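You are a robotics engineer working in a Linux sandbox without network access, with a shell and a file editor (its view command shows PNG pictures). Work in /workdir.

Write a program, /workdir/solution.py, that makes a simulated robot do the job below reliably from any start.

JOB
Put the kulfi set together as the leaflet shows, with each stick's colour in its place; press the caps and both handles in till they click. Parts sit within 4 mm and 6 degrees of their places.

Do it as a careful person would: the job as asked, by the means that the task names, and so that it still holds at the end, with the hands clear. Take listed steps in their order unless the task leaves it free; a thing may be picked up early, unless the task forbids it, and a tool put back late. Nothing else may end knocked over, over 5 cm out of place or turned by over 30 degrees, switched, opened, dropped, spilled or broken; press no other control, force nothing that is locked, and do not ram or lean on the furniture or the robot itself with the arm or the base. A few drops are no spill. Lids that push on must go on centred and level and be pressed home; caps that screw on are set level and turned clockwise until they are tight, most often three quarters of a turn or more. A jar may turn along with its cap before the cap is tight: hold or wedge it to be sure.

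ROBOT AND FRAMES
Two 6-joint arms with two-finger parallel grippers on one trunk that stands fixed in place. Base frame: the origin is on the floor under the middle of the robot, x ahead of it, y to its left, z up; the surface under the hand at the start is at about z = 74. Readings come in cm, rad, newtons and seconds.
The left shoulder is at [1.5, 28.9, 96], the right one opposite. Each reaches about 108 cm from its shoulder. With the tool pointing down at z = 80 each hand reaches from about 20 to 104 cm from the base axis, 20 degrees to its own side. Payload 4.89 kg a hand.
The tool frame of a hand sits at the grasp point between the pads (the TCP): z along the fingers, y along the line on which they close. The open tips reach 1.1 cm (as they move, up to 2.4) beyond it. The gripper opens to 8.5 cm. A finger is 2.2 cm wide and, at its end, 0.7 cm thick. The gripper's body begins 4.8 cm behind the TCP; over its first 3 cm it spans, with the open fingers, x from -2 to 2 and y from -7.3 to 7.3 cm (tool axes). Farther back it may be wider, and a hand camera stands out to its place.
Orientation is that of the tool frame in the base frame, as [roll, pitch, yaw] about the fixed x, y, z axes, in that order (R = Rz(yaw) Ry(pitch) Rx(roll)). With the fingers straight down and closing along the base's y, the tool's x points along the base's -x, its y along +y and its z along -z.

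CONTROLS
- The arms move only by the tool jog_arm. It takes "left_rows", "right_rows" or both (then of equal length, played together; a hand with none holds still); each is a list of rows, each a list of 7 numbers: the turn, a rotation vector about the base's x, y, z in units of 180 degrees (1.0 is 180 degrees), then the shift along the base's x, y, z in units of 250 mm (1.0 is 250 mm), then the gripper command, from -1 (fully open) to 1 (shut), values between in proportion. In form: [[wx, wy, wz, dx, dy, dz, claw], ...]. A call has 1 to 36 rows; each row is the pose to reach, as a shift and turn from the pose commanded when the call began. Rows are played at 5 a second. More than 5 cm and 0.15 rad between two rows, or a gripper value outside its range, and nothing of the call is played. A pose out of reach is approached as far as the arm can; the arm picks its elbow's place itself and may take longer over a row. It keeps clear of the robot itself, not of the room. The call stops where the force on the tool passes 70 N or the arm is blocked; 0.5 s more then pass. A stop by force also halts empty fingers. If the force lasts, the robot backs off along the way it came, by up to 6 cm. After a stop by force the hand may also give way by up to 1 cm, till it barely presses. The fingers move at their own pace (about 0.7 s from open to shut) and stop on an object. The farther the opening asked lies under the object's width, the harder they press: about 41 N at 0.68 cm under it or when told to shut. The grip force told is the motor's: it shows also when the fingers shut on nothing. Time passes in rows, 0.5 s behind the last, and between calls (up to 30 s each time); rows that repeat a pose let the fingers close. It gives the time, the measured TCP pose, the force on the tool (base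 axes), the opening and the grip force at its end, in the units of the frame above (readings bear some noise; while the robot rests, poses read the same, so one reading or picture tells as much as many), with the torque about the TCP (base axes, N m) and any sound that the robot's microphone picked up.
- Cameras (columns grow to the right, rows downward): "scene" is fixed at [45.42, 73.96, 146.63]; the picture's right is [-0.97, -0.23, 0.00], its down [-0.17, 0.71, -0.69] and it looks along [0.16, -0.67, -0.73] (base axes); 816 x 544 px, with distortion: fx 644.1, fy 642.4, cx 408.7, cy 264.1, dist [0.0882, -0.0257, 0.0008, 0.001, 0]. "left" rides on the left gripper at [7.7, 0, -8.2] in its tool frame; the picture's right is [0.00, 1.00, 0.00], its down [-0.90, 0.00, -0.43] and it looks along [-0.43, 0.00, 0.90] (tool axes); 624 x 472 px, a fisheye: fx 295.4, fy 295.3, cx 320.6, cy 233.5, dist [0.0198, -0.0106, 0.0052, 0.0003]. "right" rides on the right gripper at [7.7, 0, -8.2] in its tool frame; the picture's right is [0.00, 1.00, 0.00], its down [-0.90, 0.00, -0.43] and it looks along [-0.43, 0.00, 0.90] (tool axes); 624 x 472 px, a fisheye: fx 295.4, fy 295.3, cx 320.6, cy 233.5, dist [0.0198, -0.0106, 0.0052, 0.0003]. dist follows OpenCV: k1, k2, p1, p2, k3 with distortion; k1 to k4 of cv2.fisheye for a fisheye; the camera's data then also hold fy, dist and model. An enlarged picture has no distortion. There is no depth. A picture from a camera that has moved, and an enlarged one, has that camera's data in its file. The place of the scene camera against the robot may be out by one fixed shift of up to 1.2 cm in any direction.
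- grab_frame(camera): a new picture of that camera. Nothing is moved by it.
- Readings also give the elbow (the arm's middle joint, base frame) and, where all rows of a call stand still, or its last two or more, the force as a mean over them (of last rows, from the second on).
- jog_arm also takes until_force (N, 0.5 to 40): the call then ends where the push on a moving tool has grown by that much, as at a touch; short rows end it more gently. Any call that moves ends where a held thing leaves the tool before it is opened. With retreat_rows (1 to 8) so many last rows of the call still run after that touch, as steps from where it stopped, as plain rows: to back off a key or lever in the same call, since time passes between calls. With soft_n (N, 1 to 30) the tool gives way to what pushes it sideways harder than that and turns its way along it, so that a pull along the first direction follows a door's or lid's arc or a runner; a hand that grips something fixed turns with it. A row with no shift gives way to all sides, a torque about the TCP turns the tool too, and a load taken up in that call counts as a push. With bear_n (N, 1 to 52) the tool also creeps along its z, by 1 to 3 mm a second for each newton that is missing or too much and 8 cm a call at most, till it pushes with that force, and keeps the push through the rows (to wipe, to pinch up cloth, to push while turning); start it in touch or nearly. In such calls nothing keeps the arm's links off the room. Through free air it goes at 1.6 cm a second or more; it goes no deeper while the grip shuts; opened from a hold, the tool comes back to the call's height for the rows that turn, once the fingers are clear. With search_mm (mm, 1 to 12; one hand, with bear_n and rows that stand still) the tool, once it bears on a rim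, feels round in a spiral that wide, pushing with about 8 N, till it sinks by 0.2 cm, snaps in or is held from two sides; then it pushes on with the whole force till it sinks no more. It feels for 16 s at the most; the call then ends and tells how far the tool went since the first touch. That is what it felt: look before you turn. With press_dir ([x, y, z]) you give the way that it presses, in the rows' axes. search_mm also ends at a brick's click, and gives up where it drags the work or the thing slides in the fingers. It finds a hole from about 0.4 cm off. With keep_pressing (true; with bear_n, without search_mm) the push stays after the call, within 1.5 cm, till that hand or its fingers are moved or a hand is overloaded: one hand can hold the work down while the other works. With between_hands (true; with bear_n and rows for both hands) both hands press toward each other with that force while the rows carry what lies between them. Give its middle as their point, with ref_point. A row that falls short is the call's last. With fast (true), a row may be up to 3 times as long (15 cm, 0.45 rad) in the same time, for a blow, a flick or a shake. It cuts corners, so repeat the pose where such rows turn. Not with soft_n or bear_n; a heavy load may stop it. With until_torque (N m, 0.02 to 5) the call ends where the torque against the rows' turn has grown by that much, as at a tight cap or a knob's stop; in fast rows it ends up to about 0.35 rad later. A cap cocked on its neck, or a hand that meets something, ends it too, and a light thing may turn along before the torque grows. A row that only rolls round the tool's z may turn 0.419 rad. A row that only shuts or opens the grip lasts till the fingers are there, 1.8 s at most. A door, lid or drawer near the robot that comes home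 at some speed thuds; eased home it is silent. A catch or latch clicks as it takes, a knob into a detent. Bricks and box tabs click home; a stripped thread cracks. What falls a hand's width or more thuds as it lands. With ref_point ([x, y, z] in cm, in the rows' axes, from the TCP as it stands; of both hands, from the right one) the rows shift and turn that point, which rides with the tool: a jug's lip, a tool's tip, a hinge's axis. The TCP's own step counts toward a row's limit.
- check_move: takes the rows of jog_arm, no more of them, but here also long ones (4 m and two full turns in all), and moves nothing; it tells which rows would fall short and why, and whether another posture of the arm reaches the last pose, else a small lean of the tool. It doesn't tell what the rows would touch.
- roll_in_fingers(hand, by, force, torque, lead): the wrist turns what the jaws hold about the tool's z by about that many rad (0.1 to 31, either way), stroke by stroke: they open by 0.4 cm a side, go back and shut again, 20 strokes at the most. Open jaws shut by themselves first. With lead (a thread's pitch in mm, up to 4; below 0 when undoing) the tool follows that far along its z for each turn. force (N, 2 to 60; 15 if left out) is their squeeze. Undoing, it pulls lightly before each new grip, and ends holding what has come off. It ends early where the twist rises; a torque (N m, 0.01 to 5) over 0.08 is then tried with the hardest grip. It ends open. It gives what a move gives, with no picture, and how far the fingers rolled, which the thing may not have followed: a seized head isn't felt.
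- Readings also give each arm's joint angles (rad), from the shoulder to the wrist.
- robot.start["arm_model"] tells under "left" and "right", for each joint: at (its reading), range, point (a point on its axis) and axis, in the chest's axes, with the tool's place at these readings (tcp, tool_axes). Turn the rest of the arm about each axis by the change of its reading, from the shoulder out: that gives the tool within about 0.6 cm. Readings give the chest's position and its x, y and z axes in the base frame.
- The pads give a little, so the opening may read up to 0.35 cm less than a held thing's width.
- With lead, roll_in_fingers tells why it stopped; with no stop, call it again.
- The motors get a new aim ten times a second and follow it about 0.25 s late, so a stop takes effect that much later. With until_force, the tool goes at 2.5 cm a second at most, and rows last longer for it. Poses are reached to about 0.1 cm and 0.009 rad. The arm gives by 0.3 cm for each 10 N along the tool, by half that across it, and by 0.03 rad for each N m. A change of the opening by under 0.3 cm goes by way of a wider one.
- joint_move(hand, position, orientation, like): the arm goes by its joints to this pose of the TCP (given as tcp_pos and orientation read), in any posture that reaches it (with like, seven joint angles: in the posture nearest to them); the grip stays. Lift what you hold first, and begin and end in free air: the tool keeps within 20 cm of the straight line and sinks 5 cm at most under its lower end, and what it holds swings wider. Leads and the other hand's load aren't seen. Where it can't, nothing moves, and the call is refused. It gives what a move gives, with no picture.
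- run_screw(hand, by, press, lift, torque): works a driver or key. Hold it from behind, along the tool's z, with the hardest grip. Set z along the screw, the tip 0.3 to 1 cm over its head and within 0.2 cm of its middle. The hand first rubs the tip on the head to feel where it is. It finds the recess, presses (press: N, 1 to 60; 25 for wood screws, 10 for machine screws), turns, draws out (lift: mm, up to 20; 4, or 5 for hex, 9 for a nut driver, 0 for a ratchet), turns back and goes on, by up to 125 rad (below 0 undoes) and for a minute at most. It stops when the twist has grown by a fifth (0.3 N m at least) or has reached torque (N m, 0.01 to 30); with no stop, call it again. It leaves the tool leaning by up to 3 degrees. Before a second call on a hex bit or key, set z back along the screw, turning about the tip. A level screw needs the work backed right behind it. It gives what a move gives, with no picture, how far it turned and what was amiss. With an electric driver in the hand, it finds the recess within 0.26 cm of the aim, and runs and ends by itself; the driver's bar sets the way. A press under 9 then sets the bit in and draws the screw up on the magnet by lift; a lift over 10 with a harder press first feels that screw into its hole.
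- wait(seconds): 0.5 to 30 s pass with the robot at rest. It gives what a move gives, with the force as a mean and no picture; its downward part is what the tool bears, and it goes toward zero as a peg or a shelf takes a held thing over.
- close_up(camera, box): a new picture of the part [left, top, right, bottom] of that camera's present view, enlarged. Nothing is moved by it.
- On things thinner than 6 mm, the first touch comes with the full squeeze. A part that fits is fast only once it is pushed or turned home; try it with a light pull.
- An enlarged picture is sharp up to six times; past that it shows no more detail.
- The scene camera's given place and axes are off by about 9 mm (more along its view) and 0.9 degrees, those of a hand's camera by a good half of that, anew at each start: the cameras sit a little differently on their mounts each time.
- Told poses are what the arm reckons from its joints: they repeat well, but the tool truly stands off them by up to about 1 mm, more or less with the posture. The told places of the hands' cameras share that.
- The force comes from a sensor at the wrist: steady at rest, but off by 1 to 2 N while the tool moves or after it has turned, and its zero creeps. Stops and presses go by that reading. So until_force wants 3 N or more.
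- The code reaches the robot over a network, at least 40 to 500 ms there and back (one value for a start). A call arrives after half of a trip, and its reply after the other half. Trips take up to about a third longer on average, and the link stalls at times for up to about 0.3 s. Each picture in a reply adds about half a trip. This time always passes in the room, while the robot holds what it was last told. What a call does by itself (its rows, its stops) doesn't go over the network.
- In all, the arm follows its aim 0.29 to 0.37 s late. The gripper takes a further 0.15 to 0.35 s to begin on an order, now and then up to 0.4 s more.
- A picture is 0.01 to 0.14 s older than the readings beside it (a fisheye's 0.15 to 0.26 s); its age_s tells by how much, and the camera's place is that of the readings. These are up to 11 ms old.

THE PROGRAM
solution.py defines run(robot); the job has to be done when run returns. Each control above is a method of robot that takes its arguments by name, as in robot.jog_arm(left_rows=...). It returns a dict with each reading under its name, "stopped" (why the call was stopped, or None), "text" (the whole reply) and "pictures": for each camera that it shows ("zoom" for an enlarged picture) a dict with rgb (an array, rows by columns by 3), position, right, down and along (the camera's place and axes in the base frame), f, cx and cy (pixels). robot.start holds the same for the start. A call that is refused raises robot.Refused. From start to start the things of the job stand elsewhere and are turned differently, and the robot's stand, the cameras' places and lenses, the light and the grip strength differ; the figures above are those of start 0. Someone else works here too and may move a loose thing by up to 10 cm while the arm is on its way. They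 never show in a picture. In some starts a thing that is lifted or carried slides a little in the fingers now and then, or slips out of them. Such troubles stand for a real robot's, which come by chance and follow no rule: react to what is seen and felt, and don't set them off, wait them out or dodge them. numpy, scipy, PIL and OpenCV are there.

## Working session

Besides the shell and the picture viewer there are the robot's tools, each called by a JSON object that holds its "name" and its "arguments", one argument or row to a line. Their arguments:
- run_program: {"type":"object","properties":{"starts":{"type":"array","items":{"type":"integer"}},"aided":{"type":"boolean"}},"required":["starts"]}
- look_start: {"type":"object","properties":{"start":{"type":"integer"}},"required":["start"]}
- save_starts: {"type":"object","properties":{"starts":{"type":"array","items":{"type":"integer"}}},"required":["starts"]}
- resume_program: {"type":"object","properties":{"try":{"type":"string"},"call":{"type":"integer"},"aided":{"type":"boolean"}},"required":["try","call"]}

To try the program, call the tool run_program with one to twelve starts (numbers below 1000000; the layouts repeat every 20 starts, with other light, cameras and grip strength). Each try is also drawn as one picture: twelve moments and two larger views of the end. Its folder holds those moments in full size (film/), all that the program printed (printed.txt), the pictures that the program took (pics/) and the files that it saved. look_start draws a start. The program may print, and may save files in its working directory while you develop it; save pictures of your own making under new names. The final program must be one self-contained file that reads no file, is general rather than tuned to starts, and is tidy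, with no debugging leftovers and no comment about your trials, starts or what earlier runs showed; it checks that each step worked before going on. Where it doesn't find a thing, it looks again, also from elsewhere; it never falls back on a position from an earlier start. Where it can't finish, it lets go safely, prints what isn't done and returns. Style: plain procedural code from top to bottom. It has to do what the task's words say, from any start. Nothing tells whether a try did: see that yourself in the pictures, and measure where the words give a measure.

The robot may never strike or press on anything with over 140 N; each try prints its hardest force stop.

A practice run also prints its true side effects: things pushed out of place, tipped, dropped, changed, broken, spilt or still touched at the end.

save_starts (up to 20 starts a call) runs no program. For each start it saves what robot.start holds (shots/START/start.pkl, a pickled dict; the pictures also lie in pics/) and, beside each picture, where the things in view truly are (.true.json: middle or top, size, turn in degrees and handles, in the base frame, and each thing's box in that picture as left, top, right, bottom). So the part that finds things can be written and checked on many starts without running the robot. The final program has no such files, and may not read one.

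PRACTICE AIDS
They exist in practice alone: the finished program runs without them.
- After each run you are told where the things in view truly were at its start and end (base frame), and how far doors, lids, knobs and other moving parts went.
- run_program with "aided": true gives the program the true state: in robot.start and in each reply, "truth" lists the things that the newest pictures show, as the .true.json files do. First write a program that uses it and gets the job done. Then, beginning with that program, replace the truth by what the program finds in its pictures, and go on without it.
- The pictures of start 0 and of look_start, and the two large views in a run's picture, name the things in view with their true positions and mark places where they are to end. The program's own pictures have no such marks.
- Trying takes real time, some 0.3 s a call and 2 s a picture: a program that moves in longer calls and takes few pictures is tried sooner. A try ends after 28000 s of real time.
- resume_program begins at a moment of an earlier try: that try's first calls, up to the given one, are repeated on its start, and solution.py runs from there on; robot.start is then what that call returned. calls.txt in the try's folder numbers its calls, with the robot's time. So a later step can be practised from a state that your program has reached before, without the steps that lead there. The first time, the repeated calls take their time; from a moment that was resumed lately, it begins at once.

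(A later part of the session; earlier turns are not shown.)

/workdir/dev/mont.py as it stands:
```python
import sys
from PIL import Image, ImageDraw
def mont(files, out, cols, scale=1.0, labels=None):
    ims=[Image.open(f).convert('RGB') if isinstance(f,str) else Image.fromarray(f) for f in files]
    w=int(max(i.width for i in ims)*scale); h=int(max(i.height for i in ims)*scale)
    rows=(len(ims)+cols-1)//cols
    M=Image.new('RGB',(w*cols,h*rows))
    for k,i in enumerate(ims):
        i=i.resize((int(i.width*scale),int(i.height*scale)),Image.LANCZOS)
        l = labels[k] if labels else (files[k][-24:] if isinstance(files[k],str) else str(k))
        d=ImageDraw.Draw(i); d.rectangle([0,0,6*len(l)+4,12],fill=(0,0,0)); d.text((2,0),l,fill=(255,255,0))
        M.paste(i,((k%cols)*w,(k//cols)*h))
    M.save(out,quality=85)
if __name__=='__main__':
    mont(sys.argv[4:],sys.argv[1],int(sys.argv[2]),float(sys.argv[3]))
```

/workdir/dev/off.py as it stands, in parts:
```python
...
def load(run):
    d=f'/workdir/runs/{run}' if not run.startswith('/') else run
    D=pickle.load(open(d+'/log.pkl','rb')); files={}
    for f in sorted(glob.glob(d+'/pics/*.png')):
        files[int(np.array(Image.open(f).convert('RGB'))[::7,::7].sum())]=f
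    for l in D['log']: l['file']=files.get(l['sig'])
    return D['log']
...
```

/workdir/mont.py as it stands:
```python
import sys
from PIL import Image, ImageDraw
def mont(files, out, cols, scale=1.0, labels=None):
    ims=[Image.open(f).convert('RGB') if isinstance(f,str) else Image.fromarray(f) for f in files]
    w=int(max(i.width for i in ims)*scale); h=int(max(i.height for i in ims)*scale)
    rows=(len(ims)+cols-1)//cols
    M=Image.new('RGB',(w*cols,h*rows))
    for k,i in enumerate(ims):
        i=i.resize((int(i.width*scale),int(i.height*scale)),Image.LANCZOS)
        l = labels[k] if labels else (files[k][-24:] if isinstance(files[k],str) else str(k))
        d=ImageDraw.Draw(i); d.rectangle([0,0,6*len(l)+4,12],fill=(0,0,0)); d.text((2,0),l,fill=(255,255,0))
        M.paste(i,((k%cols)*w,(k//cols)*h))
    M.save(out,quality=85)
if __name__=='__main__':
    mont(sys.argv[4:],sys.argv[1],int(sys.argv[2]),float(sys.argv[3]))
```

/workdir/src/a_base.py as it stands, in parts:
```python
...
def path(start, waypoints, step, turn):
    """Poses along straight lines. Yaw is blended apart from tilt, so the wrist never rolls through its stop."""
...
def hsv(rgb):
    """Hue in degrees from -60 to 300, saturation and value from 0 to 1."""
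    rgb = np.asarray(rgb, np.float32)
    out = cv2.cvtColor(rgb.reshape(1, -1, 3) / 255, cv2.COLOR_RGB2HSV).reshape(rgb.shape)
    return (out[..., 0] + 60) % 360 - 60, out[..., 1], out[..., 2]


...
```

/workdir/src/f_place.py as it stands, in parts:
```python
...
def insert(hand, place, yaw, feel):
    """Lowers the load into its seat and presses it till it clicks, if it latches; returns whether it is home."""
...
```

View /workdir/v/a.jpg

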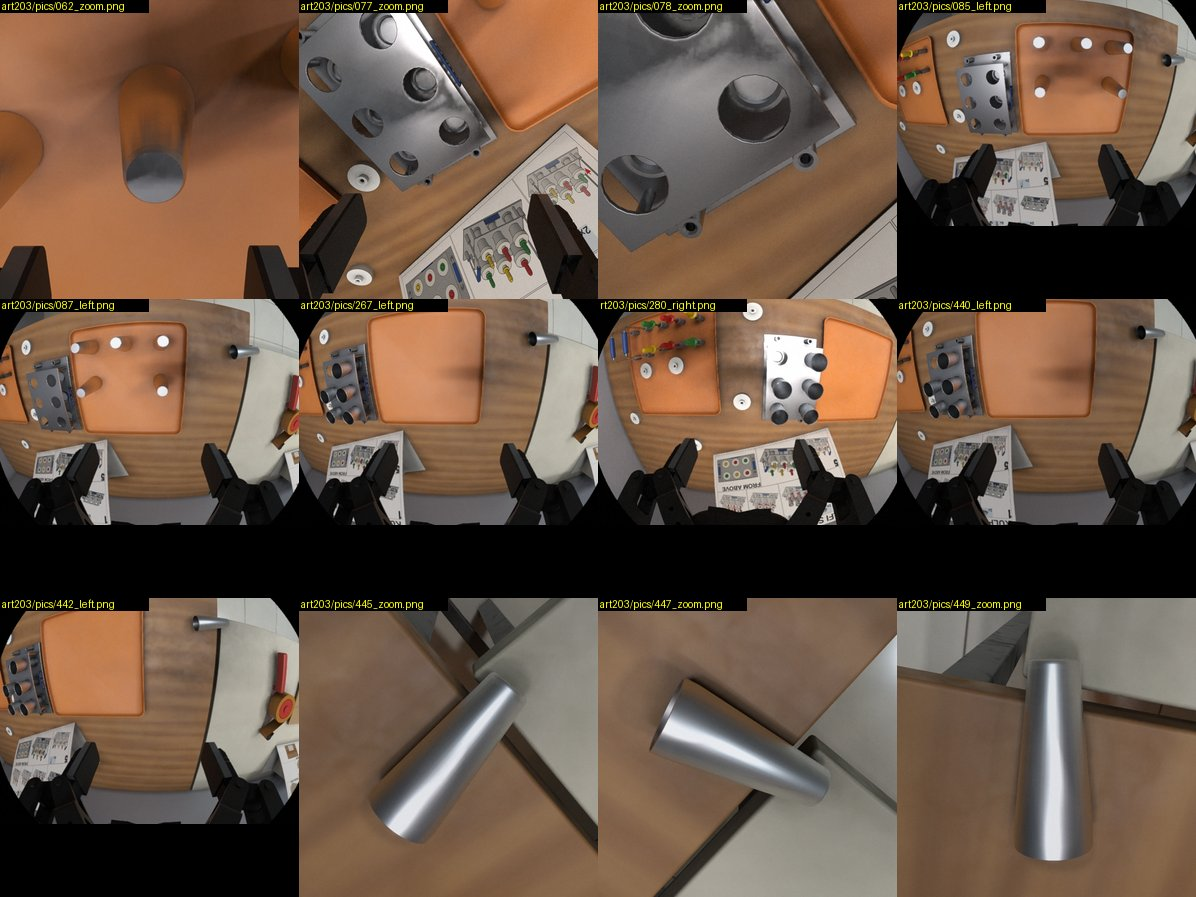

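```bash
cd /workdir; python - <<'E'
import glob,json,sys,re
sys.path.insert(0,'dev')
from mont import mont
files=[]
for s in (202,203,205,206,208,209):
    fs=sorted(glob.glob(f'runs/034_start{s}/pics/*_zoom.json'),key=lambda f:int(re.findall(r'(\d+)_zoom',f)[0]))[-6:]
    def fl(f):
        j=json.load(open(f)); return j.get('f',j.get('fx'))
    best=min(fs,key=fl); files.append(best.replace('.json','.png'))
print(files)
mont(files,'v/a.jpg',3,0.62)
E
for s in 200 208; do n=$(grep joint_move runs/034_start$s/calls.txt | head -1 | cut -d' ' -f1); awk -v n=$n '$1>n-14 && $1<n+28 {printf "%s:%d:%s ", $1, $2, substr($4,1,2)}' runs/034_start$s/calls.txt; echo;  ls runs/034_start$s/pics/*.png | xargs -n1 basename | sort -V | sed 's/.png//; s/_zoom/z/; s/_right/R/; s/_left/L/; s/_scene/S/' | awk -v n=$n '$1+0>n+10 && $1+0<n+90' | tr '\n' ' '; echo; done
```

```text
['runs/034_start202/pics/506_zoom.png', 'runs/034_start203/pics/749_zoom.png', 'runs/034_start205/pics/519_zoom.png', 'runs/034_start206/pics/509_zoom.png', 'runs/034_start208/pics/549_zoom.png', 'runs/034_start209/pics/518_zoom.png']
194:351:jo 195:353:jo 196:353:cl 197:357:jo 198:357:cl 199:359:jo 200:360:jo 201:364:jo 202:365:jo 203:367:jo 204:370:jo 205:371:jo 206:373:jo 207:374:jo 208:377:jo 209:381:jo 210:381:cl 211:381:cl 212:384:jo 213:384:cl 214:384:cl 215:388:jo 216:392:jo 217:392:gr 218:393:jo 219:393:gr 220:397:jo 221:400:jo 222:400:cl 223:401:jo 224:403:jo 225:406:jo 226:407:jo 227:409:jo 228:413:jo 229:413:cl 230:413:cl 231:417:jo 232:420:jo 233:421:jo 234:423:jo 
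224z 225z 233z 235z 248z 249z 251z 252z 256L 258L 261z 269z 270z 277z 279z 287z 288z 296z 
141:248:jo 142:250:jo 143:251:jo 144:251:cl 145:254:jo 146:254:cl 147:255:jo 148:257:jo 149:260:jo 150:262:jo 151:263:jo 152:267:jo 153:269:jo 154:271:jo 155:272:jo 156:275:jo 157:275:cl 158:275:cl 159:278:jo 160:278:cl 161:278:cl 162:281:jo 163:283:jo 164:283:gr 165:284:jo 166:284:gr 167:286:jo 168:286:cl 169:288:jo 170:289:jo 171:292:jo 172:294:jo 173:296:jo 174:298:jo 175:302:jo 176:302:cl 177:304:jo 178:307:jo 179:309:jo 180:310:jo 181:312:jo 
166z 167z 175z 177z 189z 190z 193z 194z 197L 199L 201z 210z 219z 220z 228z 230z 239z 
```

View /workdir/v/a.jpg

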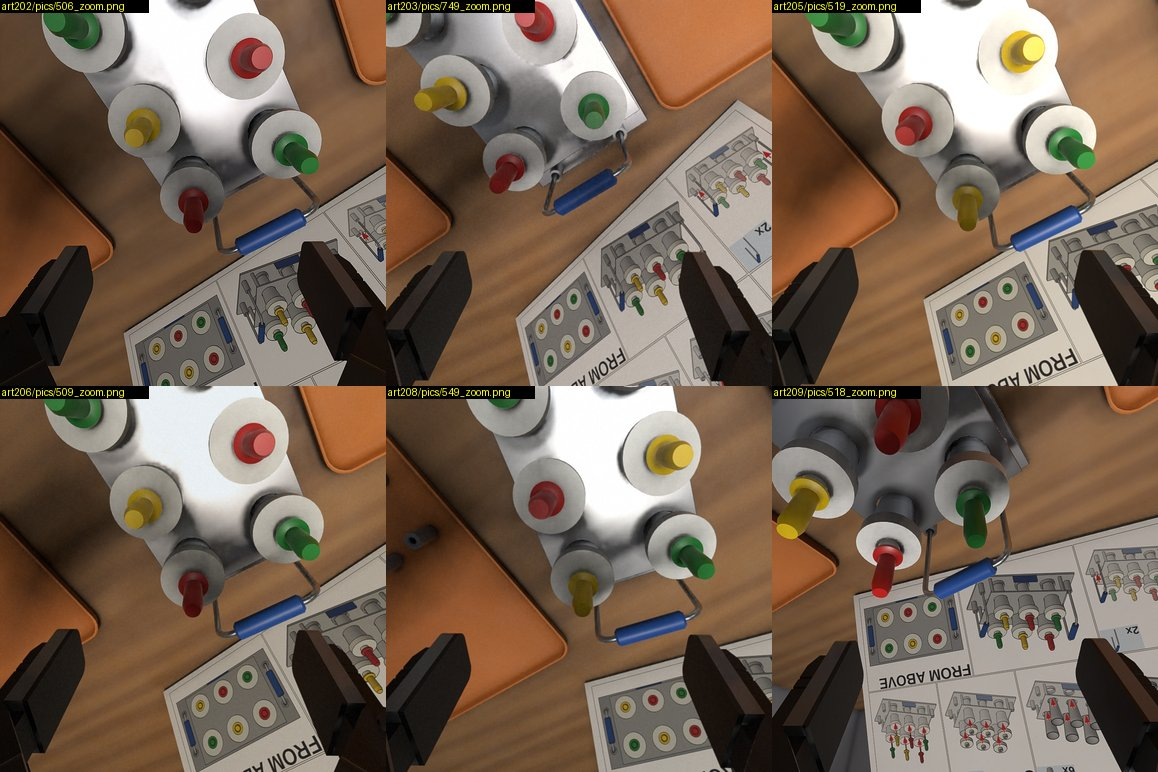

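```bash
cd /workdir; cat > dev/check34.py <<'E'
import glob,json,sys,re,numpy as np,cv2
from PIL import Image
sys.path.insert(0,'dev')
from mont import mont
T={
200:((59.0,2.9,-88),[(55.2,2.9),(62.8,3.1),(63.0,-3.2),(55.1,9.3),(62.6,9.5),(55.4,-3.5)],[(55.1,9.3),(55.3,2.8),(55.4,-3.5),(62.6,9.5),(63.0,-3.3),(62.8,3.1)]),
201:((79.7,3.3,101),[(83.5,4.1),(82.3,10.3),(74.7,9.0),(84.7,-2.2),(77.3,-3.6),(75.9,2.7)],[(82.2,10.3),(77.2,-3.6),(84.7,-2.2),(74.7,8.9),(75.9,2.7),(83.5,4.1)]),
202:((65.0,6.4,175),[(65.5,10.3),(59.1,10.9),(58.5,3.2),(71.9,9.7),(71.2,2.1),(64.9,2.7)],[(65.4,10.2),(71.8,9.7),(71.2,2.1),(59.0,10.8),(64.8,2.6),(58.4,3.2)]),
203:((60.3,2.7,180),[(66.8,-1.2),(60.3,-1.1),(53.9,-1.0),(66.7,6.5),(60.3,6.5),(53.9,6.6)],[(60.4,6.5),(60.3,-1.1),(53.9,6.6),(66.8,-1.1),(53.9,-1.0),(66.8,6.5)]),
204:((49.1,-1.0,-150),[(47.3,2.4),(51.1,-4.1),(45.6,-7.3),(52.7,5.6),(56.6,-0.9),(41.7,-0.8)],[(51.0,-4.2),(56.5,-0.9),(41.7,-0.8),(52.7,5.6),(47.2,2.4),(45.5,-7.4)]),
205:((67.5,2.1,-2),[(67.4,-1.7),(73.8,-1.9),(60.9,-1.5),(74.1,5.8),(61.3,6.1),(67.6,6.0)],[(61.3,6.1),(61.0,-1.5),(67.5,-1.7),(73.9,-1.9),(74.1,5.8),(67.6,5.9)]),
206:((71.6,7.7,175),[(72.1,11.5),(65.6,12.1),(65.0,4.5),(78.4,11.0),(77.8,3.4),(71.4,4.0)],[(71.4,3.9),(77.8,3.3),(65.6,12.1),(78.4,11.0),(72.1,11.5),(64.9,4.5)]),
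207:((65.1,-7.5,-90),[(61.3,-7.4),(68.9,-7.5),(61.4,-1.1),(69.0,-13.9),(68.9,-1.1),(61.4,-13.9)],[(61.4,-1.0),(69.0,-13.9),(61.4,-13.9),(69.0,-7.4),(68.9,-1.0),(61.3,-7.4)]),
208:((64.5,2.2,-14),[(59.3,7.7),(65.5,6.0),(57.3,0.3),(71.7,4.5),(63.5,-1.4),(69.9,-2.9)],[(65.5,6.0),(69.8,-3.0),(57.4,0.2),(63.6,-1.4),(59.3,7.6),(71.7,4.4)]),
209:((74.6,6.6,-179),[(81.2,3.1),(74.8,3.0),(68.3,2.7),(81.0,10.6),(74.5,10.5),(68.2,10.3)],[(74.5,10.5),(74.7,2.9),(81.1,3.1),(81.0,10.6),(68.3,2.8),(68.2,10.3)]),
210:((71.6,2.8,-89),[(67.8,2.7),(75.5,2.9),(75.6,-3.6),(67.6,9.1),(75.4,9.2),(67.9,-3.6)],[(75.4,9.3),(67.9,-3.6),(75.6,-3.5),(75.4,2.9),(67.6,9.2),(67.9,2.8)]),
211:((57.5,-1.8,81),[(61.3,-2.4),(62.3,3.9),(60.2,-8.7),(54.8,5.2),(52.7,-7.4),(53.7,-1.1)],[(61.3,-2.4),(60.2,-8.7),(53.7,-1.1),(62.3,3.9),(54.8,5.2),(52.7,-7.4)])}
H=np.array([(x,y) for y in(-3.8,3.8) for x in(-6.4,0,6.4)])
files=[]
for s,(st,sticks,moulds) in T.items():
    a=np.radians(st[2]); R=np.array([[np.cos(a),-np.sin(a)],[np.sin(a),np.cos(a)]]); W=H@R.T+st[:2]
    err=max(np.linalg.norm(W-np.array(p),axis=1).min() for p in sticks+moulds)
    fs=sorted(glob.glob(f'runs/034_start{s}/pics/*_zoom.json'),key=lambda f:int(re.findall(r'(\d+)_zoom',f)[0]))[::-1][:8]
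    for f in fs:
        j=json.load(open(f)); E=np.array([j['right'],j['down'],j['along']]); fx=j.get('f',j.get('fx'))
        def pr(p):
            q=E@(np.array(p)-j['position']); return q[:2]/q[2]*fx+(j['cx'],j['cy'])
        P=np.array([pr((*w,88.0)) for w in W]+[pr((*(R@(x,0)+st[:2]),84)) for x in(-11,11)])
        if P.min()>5 and P.max()<619: break
    im=np.array(Image.open(f.replace('.json','.png')).convert('RGB')); hsv=cv2.cvtColor(im,cv2.COLOR_RGB2HSV)
    cols=''
    for u,v in P[:6].astype(int):
        w=hsv[v-12:v+13,u-12:u+13].reshape(-1,3); w=w[w[:,1]>140]; h=np.median((w[:,0].astype(int)+20)%180)-20
        cols+='R' if h<9 else 'Y' if h<38 else 'G'
    print(s,'worst mm %.1f'%(10*err),cols,f[-13:]); files.append(f.replace('.json','.png'))
mont(files,'v/a.jpg',4,0.5)
E
python dev/check34.py; grep -n "^HOLES" src/*.py
```

```text
200 worst mm 1.8 GRYRYG 536_zoom.json
201 worst mm 1.5 GRYRYG 511_zoom.json
202 worst mm 2.5 GRYRYG 504_zoom.json
203 worst mm 1.4 GRYRYG 747_zoom.json
204 worst mm 2.4 GRYRYG 503_zoom.json
205 worst mm 1.4 GRYRYG 517_zoom.json
206 worst mm 1.7 GRYRYG 507_zoom.json
207 worst mm 1.4 GRYRYG 510_zoom.json
208 worst mm 2.8 GRYRYG 547_zoom.json
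209 worst mm 2.4 GRYRYG 516_zoom.json
210 worst mm 1.3 GRYRYG 513_zoom.json
211 worst mm 1.3 GRYRYG 508_zoom.json
src/a_base.py:19:HOLES = np.array([(x, y, 0.0) for y in (3.8, -3.8) for x in (-6.4, 0.0, 6.4)])
```

View /workdir/v/a.jpg

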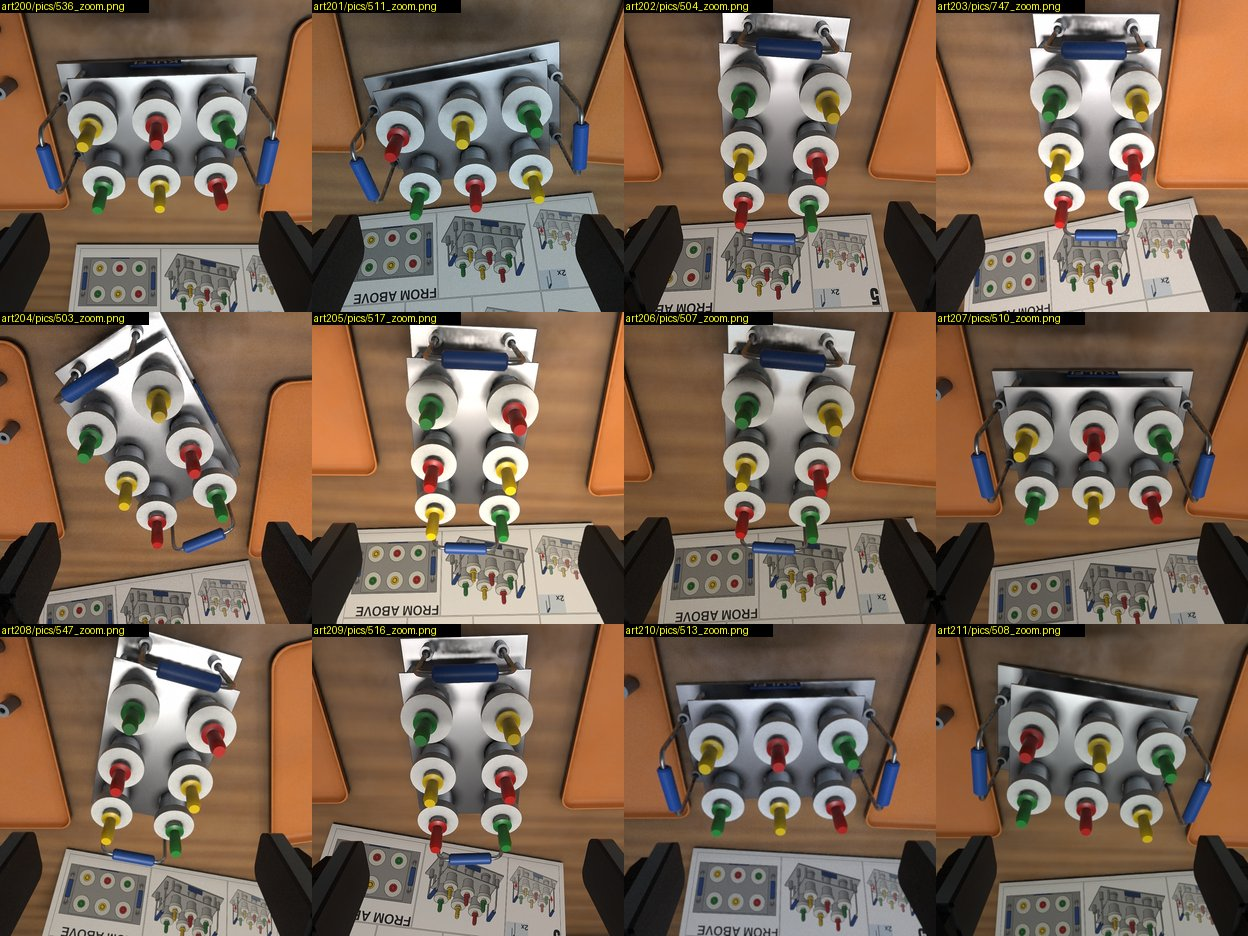

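```bash
cd /workdir; python dev/mont.py v/a.jpg 4 0.45 runs/034_start200/pics/{235_zoom,256_left,258_left,261_zoom}.png runs/034_start208/pics/{177_zoom,197_left,199_left,201_zoom}.png; python - <<'E'
import difflib
def seq(s): return ''.join({'jog_arm':'j','close_up':'c','grab_frame':'g','joint_move':'M'}.get(l.split()[3],'?') for l in open(f'runs/034_start{s}/calls.txt') if l.strip())
ref=seq(204)
for s in (200,201,202,205,206,207,208,209,210,211):
    q=seq(s); ops=[(t,j1+1,ref[i1:i2],q[j1:j2]) for t,i1,i2,j1,j2 in difflib.SequenceMatcher(None,ref,q,autojunk=False).get_opcodes() if t!='equal']
    print(s,len(q),' '.join(f'{j}:-{a}+{b}' for t,j,a,b in ops)[:260])
E
cmp solution.py runs/034_start200/solution.py && echo same; grep -n "#" solution.py | grep -v "^[0-9]*:# ---" | head -20; grep -n "print(" solution.py
```

```text
200 484 197:-+jcjjjjjjjjMMjccjccjjgjgj 455:-+j 475:-c+ 478:-+jjjjjcj
201 459 249:-+j 251:-+j 286:-+jj 435:-+j 455:-+j
202 457 454:-+cccj
205 467 197:-+jcjjjjjjjcg 465:-+ccj
206 457 454:-+cccj
207 457 290:-+jj 433:-+j 453:-+j
208 498 154:-+MMjccjccjjgjgjcjjjjjjj 289:-+jj 455:-+jj 471:-+cjjccjcjjjjjjjjcj 496:-+cc
209 467 290:-+jcgjcjjjjjj 465:-+ccj
210 461 290:-+jj 418:-+cj 434:-+jjc 457:-+j
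211 455 431:-+j 451:-+j
same
18:# The stand in its own frame: x along it, the label on its -y side, z from the table up.
29:# The parts, each in its own frame: upright as in the finished set, with its lowest point at the origin.
40:# Their bodies as rods (from, to, radius, radius) and their sharp edges as rings (centre, axis, radius).
66:# The height of each part's middle on it, and the ways it may come to rest: its axis' slope and its middle's height.
71:# The leaflet in the frame of its colour plan: the dots' spacing, and the sheet's left, right, lower and upper edge.
407:# An outline is an array of rows (point, tangent) in 3D.
679:# S["stand"] is (x, y, yaw); S["seated"] lists the places that are filled, each as (kind, index of the hole or end).
793:# A thing is a dict of its kind, its pose (where), how well it was seen (share) and, for a stick, its colour.
1342:# A load is a dict of its kind, the grip on it, its pose in the tool's frame (hold) and the opening at which it is held.
1344:# For each grip: the point of the part that the pads meet, how far beyond the TCP, the opening before, the part's width.
1345:# The right hand puts a part in by its top, with the grip that is named after the part; a cap in a tight spot is taken
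1346:# by its boss. A part that stands upside down or lies is picked up by the left hand and passed on.
1707:# How far above its seat a part first meets the set.
1709:# The height on a part at which its place is checked.
2006:    print("Not done: " + failure if failure else "The kulfi set is put together.")
```

View /workdir/v/a.jpg

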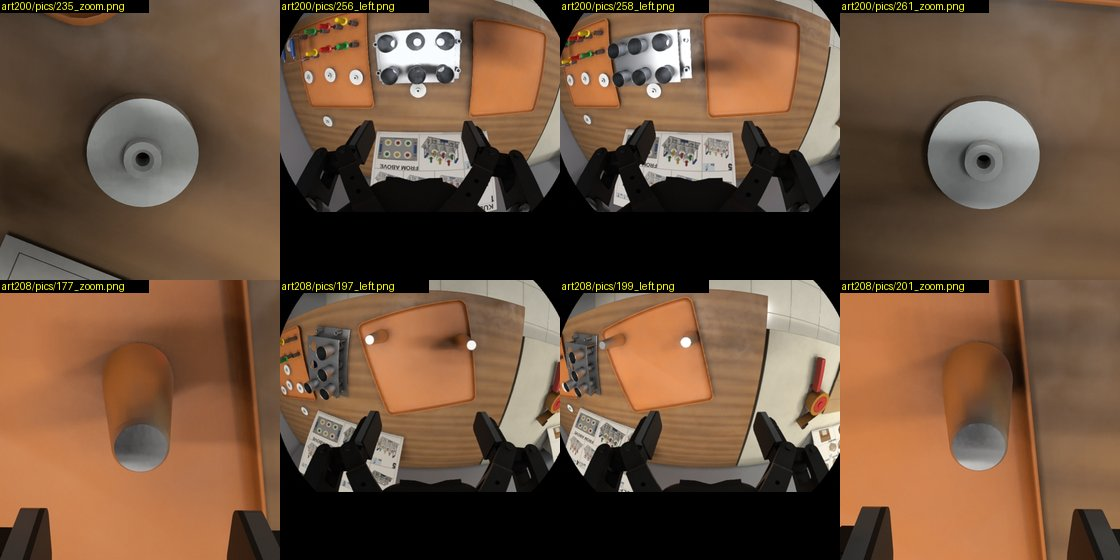

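```bash
cd /workdir; for s in 200 208; do awk '$1>452 {printf "%s:%.1f:%s ", $1, $2, substr($4,1,1)}' runs/034_start$s/calls.txt; echo; ls runs/034_start$s/pics/*.png | xargs -n1 basename | sort -V | tail -16 | tr '\n' ' '; echo; done; sed -n 86,202p src/f_place.py; python dev/mont.py v/a.jpg 5 0.38 runs/034_start200/pics/000_scene.png $(ls runs/034_start200/pics/*.png | sort -V | tail -4) $(ls runs/034_start208/pics/*.png | sort -V | tail -15 | head -10)
```

```text
453:799.3:j 454:801.2:j 455:802.9:j 456:803.2:c 457:807.4:j 458:807.5:c 459:808.7:j 460:809.8:j 461:813.1:j 462:814.8:j 463:816.2:j 464:819.6:j 465:819.7:c 466:819.9:c 467:821.8:j 468:821.9:c 469:823.6:j 470:826.2:j 471:827.7:j 472:829.9:j 473:831.6:j 474:833.3:j 475:835.0:j 476:835.0:c 477:837.6:j 478:840.9:j 479:845.4:j 480:847.1:j 481:850.0:j 482:852.1:j 483:852.1:c 484:855.4:j 
470_zoom.png 477_zoom.png 478_zoom.png 480_zoom.png 487_zoom.png 489_zoom.png 497_zoom.png 498_zoom.png 500_zoom.png 508_zoom.png 510_zoom.png 517_zoom.png 518_zoom.png 520_zoom.png 529_zoom.png 536_zoom.png 
453:792.2:j 454:794.0:j 455:795.9:j 456:797.6:j 457:797.7:c 458:801.6:j 459:801.7:c 460:802.9:j 461:804.0:j 462:807.4:j 463:809.1:j 464:810.6:j 465:814.8:j 466:814.8:c 467:815.0:c 468:819.8:j 469:819.8:c 470:823.2:j 471:823.3:c 472:827.6:j 473:838.3:j 474:838.3:c 475:838.5:c 476:840.4:j 477:840.5:c 478:842.3:j 479:845.0:j 480:846.5:j 481:849.4:j 482:851.1:j 483:852.8:j 484:854.8:j 485:856.5:j 486:856.5:c 487:859.4:j 488:862.7:j 489:867.1:j 490:868.9:j 491:872.0:j 492:873.9:j 493:874.0:c 494:876.3:j 495:876.4:c 496:876.6:c 497:877.2:c 498:879.9:j 
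498_zoom.png 500_zoom.png 509_zoom.png 511_zoom.png 519_zoom.png 520_zoom.png 522_zoom.png 524_zoom.png 527_zoom.png 528_zoom.png 530_zoom.png 539_zoom.png 547_zoom.png 549_zoom.png 550_zoom.png 551_zoom.png 
def bear_down(hand, force, **options):
    jog(**{hand + "_rows": [[0.0] * 6 + [claw(hand)]] * 5}, bear_n=force, press_dir=[0, 0, -1], **options)


def insert(hand, place, yaw, feel):
    """Lowers the load into its seat and presses it till it clicks, if it latches; returns whether it is home."""
    kind, latched = S["load"][hand]["kind"], S["latched"]

    def lower(height, step, force):
        return go(hand, tool_for(hand, place + UP * height, yaw), step=step, until_force=force)

    def height():
        return load_height(hand, place)

    go(hand, tool_for(hand, place + UP * (ENTRY[kind] + 0.6), yaw), step=1.5)
    if not lower(max(0.0, ENTRY[kind] - 0.8), 0.15, 5):
        if ENTRY[kind] < 2 or not lower(0.8, 0.45, 7):
            lower(-0.9, 0.15, 5)
    elif feel and S["latched"] <= latched and abs(height() - ENTRY[kind]) < 0.6:
        bear_down(hand, 8, search_mm=4)
    if kind not in LATCHING:
        return -0.65 < height() < 0.45
    for force in (8, 14):
        if S["latched"] <= latched and abs(height()) < 0.6:
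            bear_down(hand, force)
    return S["latched"] > latched


def release(hand):
    """Lets the load go in its seat; a part that latches is pressed as it is let go."""
    if S["load"][hand]["kind"] in LATCHING:
        bear_down(hand, 6)
    let_go(hand, 0.9)
    go(hand, backed(pose(hand), 8.0), step=2.5)


def line_up(hand, index, yaw):
    """Brings the load over its seat and measures both in the same pictures. Returns the seat's place and the turn
    for the load, or None if the load or the stand is not as expected."""
    kind = S["load"][hand]["kind"]
    place = seat(kind, index)[0]
    aside = heading(yaw) * 2.5 + UP * 5.0 if kind == "cap" else UP * 3.0
    travel(**{hand: tool_for(hand, place + UP * ENTRY[kind] + aside, yaw)})
    if not track_stand(hand, close_view(hand, place + UP * ENTRY[kind], 13.0)):
        return None
    if kind == "handle":
        yaw += wrap(bearing(seat(kind, index)[1][:, 0]) - yaw, np.pi)
    place = seat(kind, index)[0]
    for height in (None, 1.2)[:1 if kind in ("mould", "cap") else 2]:
        if height:
            go(hand, tool_for(hand, place + UP * (ENTRY[kind] + height), yaw), step=1.5)
        picture = view_load(hand)
        if measure_hold(hand, [picture]) < 0.6 and kind == "handle":
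            return None
        place, _ = find_seat(picture, kind, index, place)
    return place, yaw


def put_in(hand, index):
    """Puts the load into its place on the stand and lets it go there; returns False if it will not go in."""
    load = S["load"][hand]
    kind = load["kind"]
    make_room(hand)
    for attempt in range(6):
        if kind == "handle" and attempt % 2:
            show_load()
        cost, yaw = choose_yaw(hand, kind, index, load["grip"], load["hold"])
        aim = line_up(hand, index, yaw) if cost < np.inf else None
        if aim is None:
            continue
        if insert(hand, *aim, attempt > 0 or kind == "handle"):
            release(hand)
            return True
        go(hand, shifted(pose(hand), UP * (ENTRY[kind] + 1.5 - load_height(hand, aim[0]))), step=1.0)
    return False


def shows_seated(picture, kind, index):
    """Whether the picture shows the part upright in its place."""
    where = seat(kind, index)
    above = S["table"] + {"mould": PLATE_Z + 0.3, "cap": CAP_Z - 0.3, "stick": BOSS_Z, "handle": SOCKET_Z + 0.3}[kind]
    seen, share = fit_part([picture], kind, where, (0.3, 0.3, 0.2), (0.02, 0.02, 0), (0.4, 0.25, 0.15, 0.1), above, TOP[kind])
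    offset = seen[0] - where[0] + (seen[1][:, 2] - UP) * TOP[kind]
    return share > 0.45 and np.linalg.norm(offset) < 0.5 and (kind != "stick" or stick_colour(picture, seen) == S["plan"][index])


def is_seated(hand, kind, index):
    """Looks whether the part is in its place: from where the hand is if that is near, then from two sides."""
    make_room(hand)
    for yaw in (None, -0.6, 0.6):
        target = seat(kind, index)[0] + UP * TOP[kind]
        if yaw is None and gap(pose(hand)[0], target) > 8:
            continue
        if yaw is not None:
            view_from_above(hand, target, yaw)
            if not track_stand(hand, close_view(hand, target, 13.0)):
                view_from_above(hand, seat(kind, index)[0] + UP * TOP[kind], yaw)
        if shows_seated(close_view(hand, seat(kind, index)[0] + UP * TOP[kind], 6.0), kind, index):
            return True
    return False


def press_home(hand, kind, index):
    """Presses a cap or a handle in the set down with the fingertips, which on a cap stand astride its stick."""
    width, height = {"cap": (2.8, CAP_FACE), "handle": (0.0, HANDLE_HEIGHT + HANDLE_GRIP_RADIUS)}[kind]
    top, axes = shifted(seat(kind, index), UP * height)
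    cloud = nearby(obstacles(without=(kind, index)), top)
    cloud = cloud[np.hypot(*(cloud - top)[:, :2].T) > CAP_RADIUS]
    tools = [backed((top, down(yaw, lean)), finger_reach(width)) for lean in LEANS for yaw in yaws_for(hand, "cap", (top, axes))]
    tool = min(tools, key=lambda tool: pose_cost(hand, tool, shifted(tool, UP * 8), (width,), cloud))
    S["width"][hand] = width
    travel(**{hand: shifted(tool, UP * 8)})
    go(hand, shifted(tool, UP * 1.5), step=0.5, until_force=4)
    if go(hand, shifted(tool, -0.6 * UP), step=0.1, until_force=4) and pose(hand)[0][2] < tool[0][2] + 1.2:
        bear_down(hand, 9)
    go(hand, shifted(tool, UP * 8), step=0.8)
```

View /workdir/v/a.jpg

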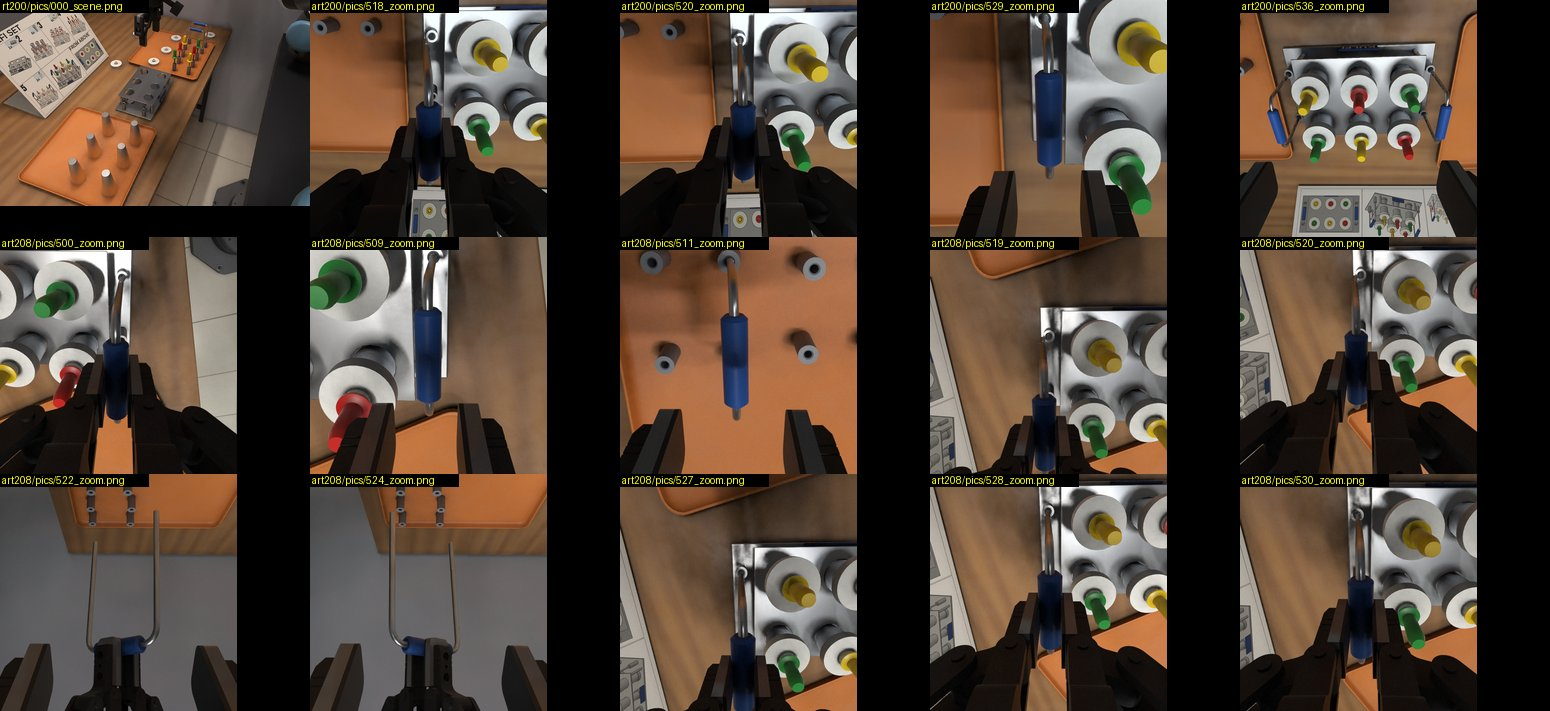

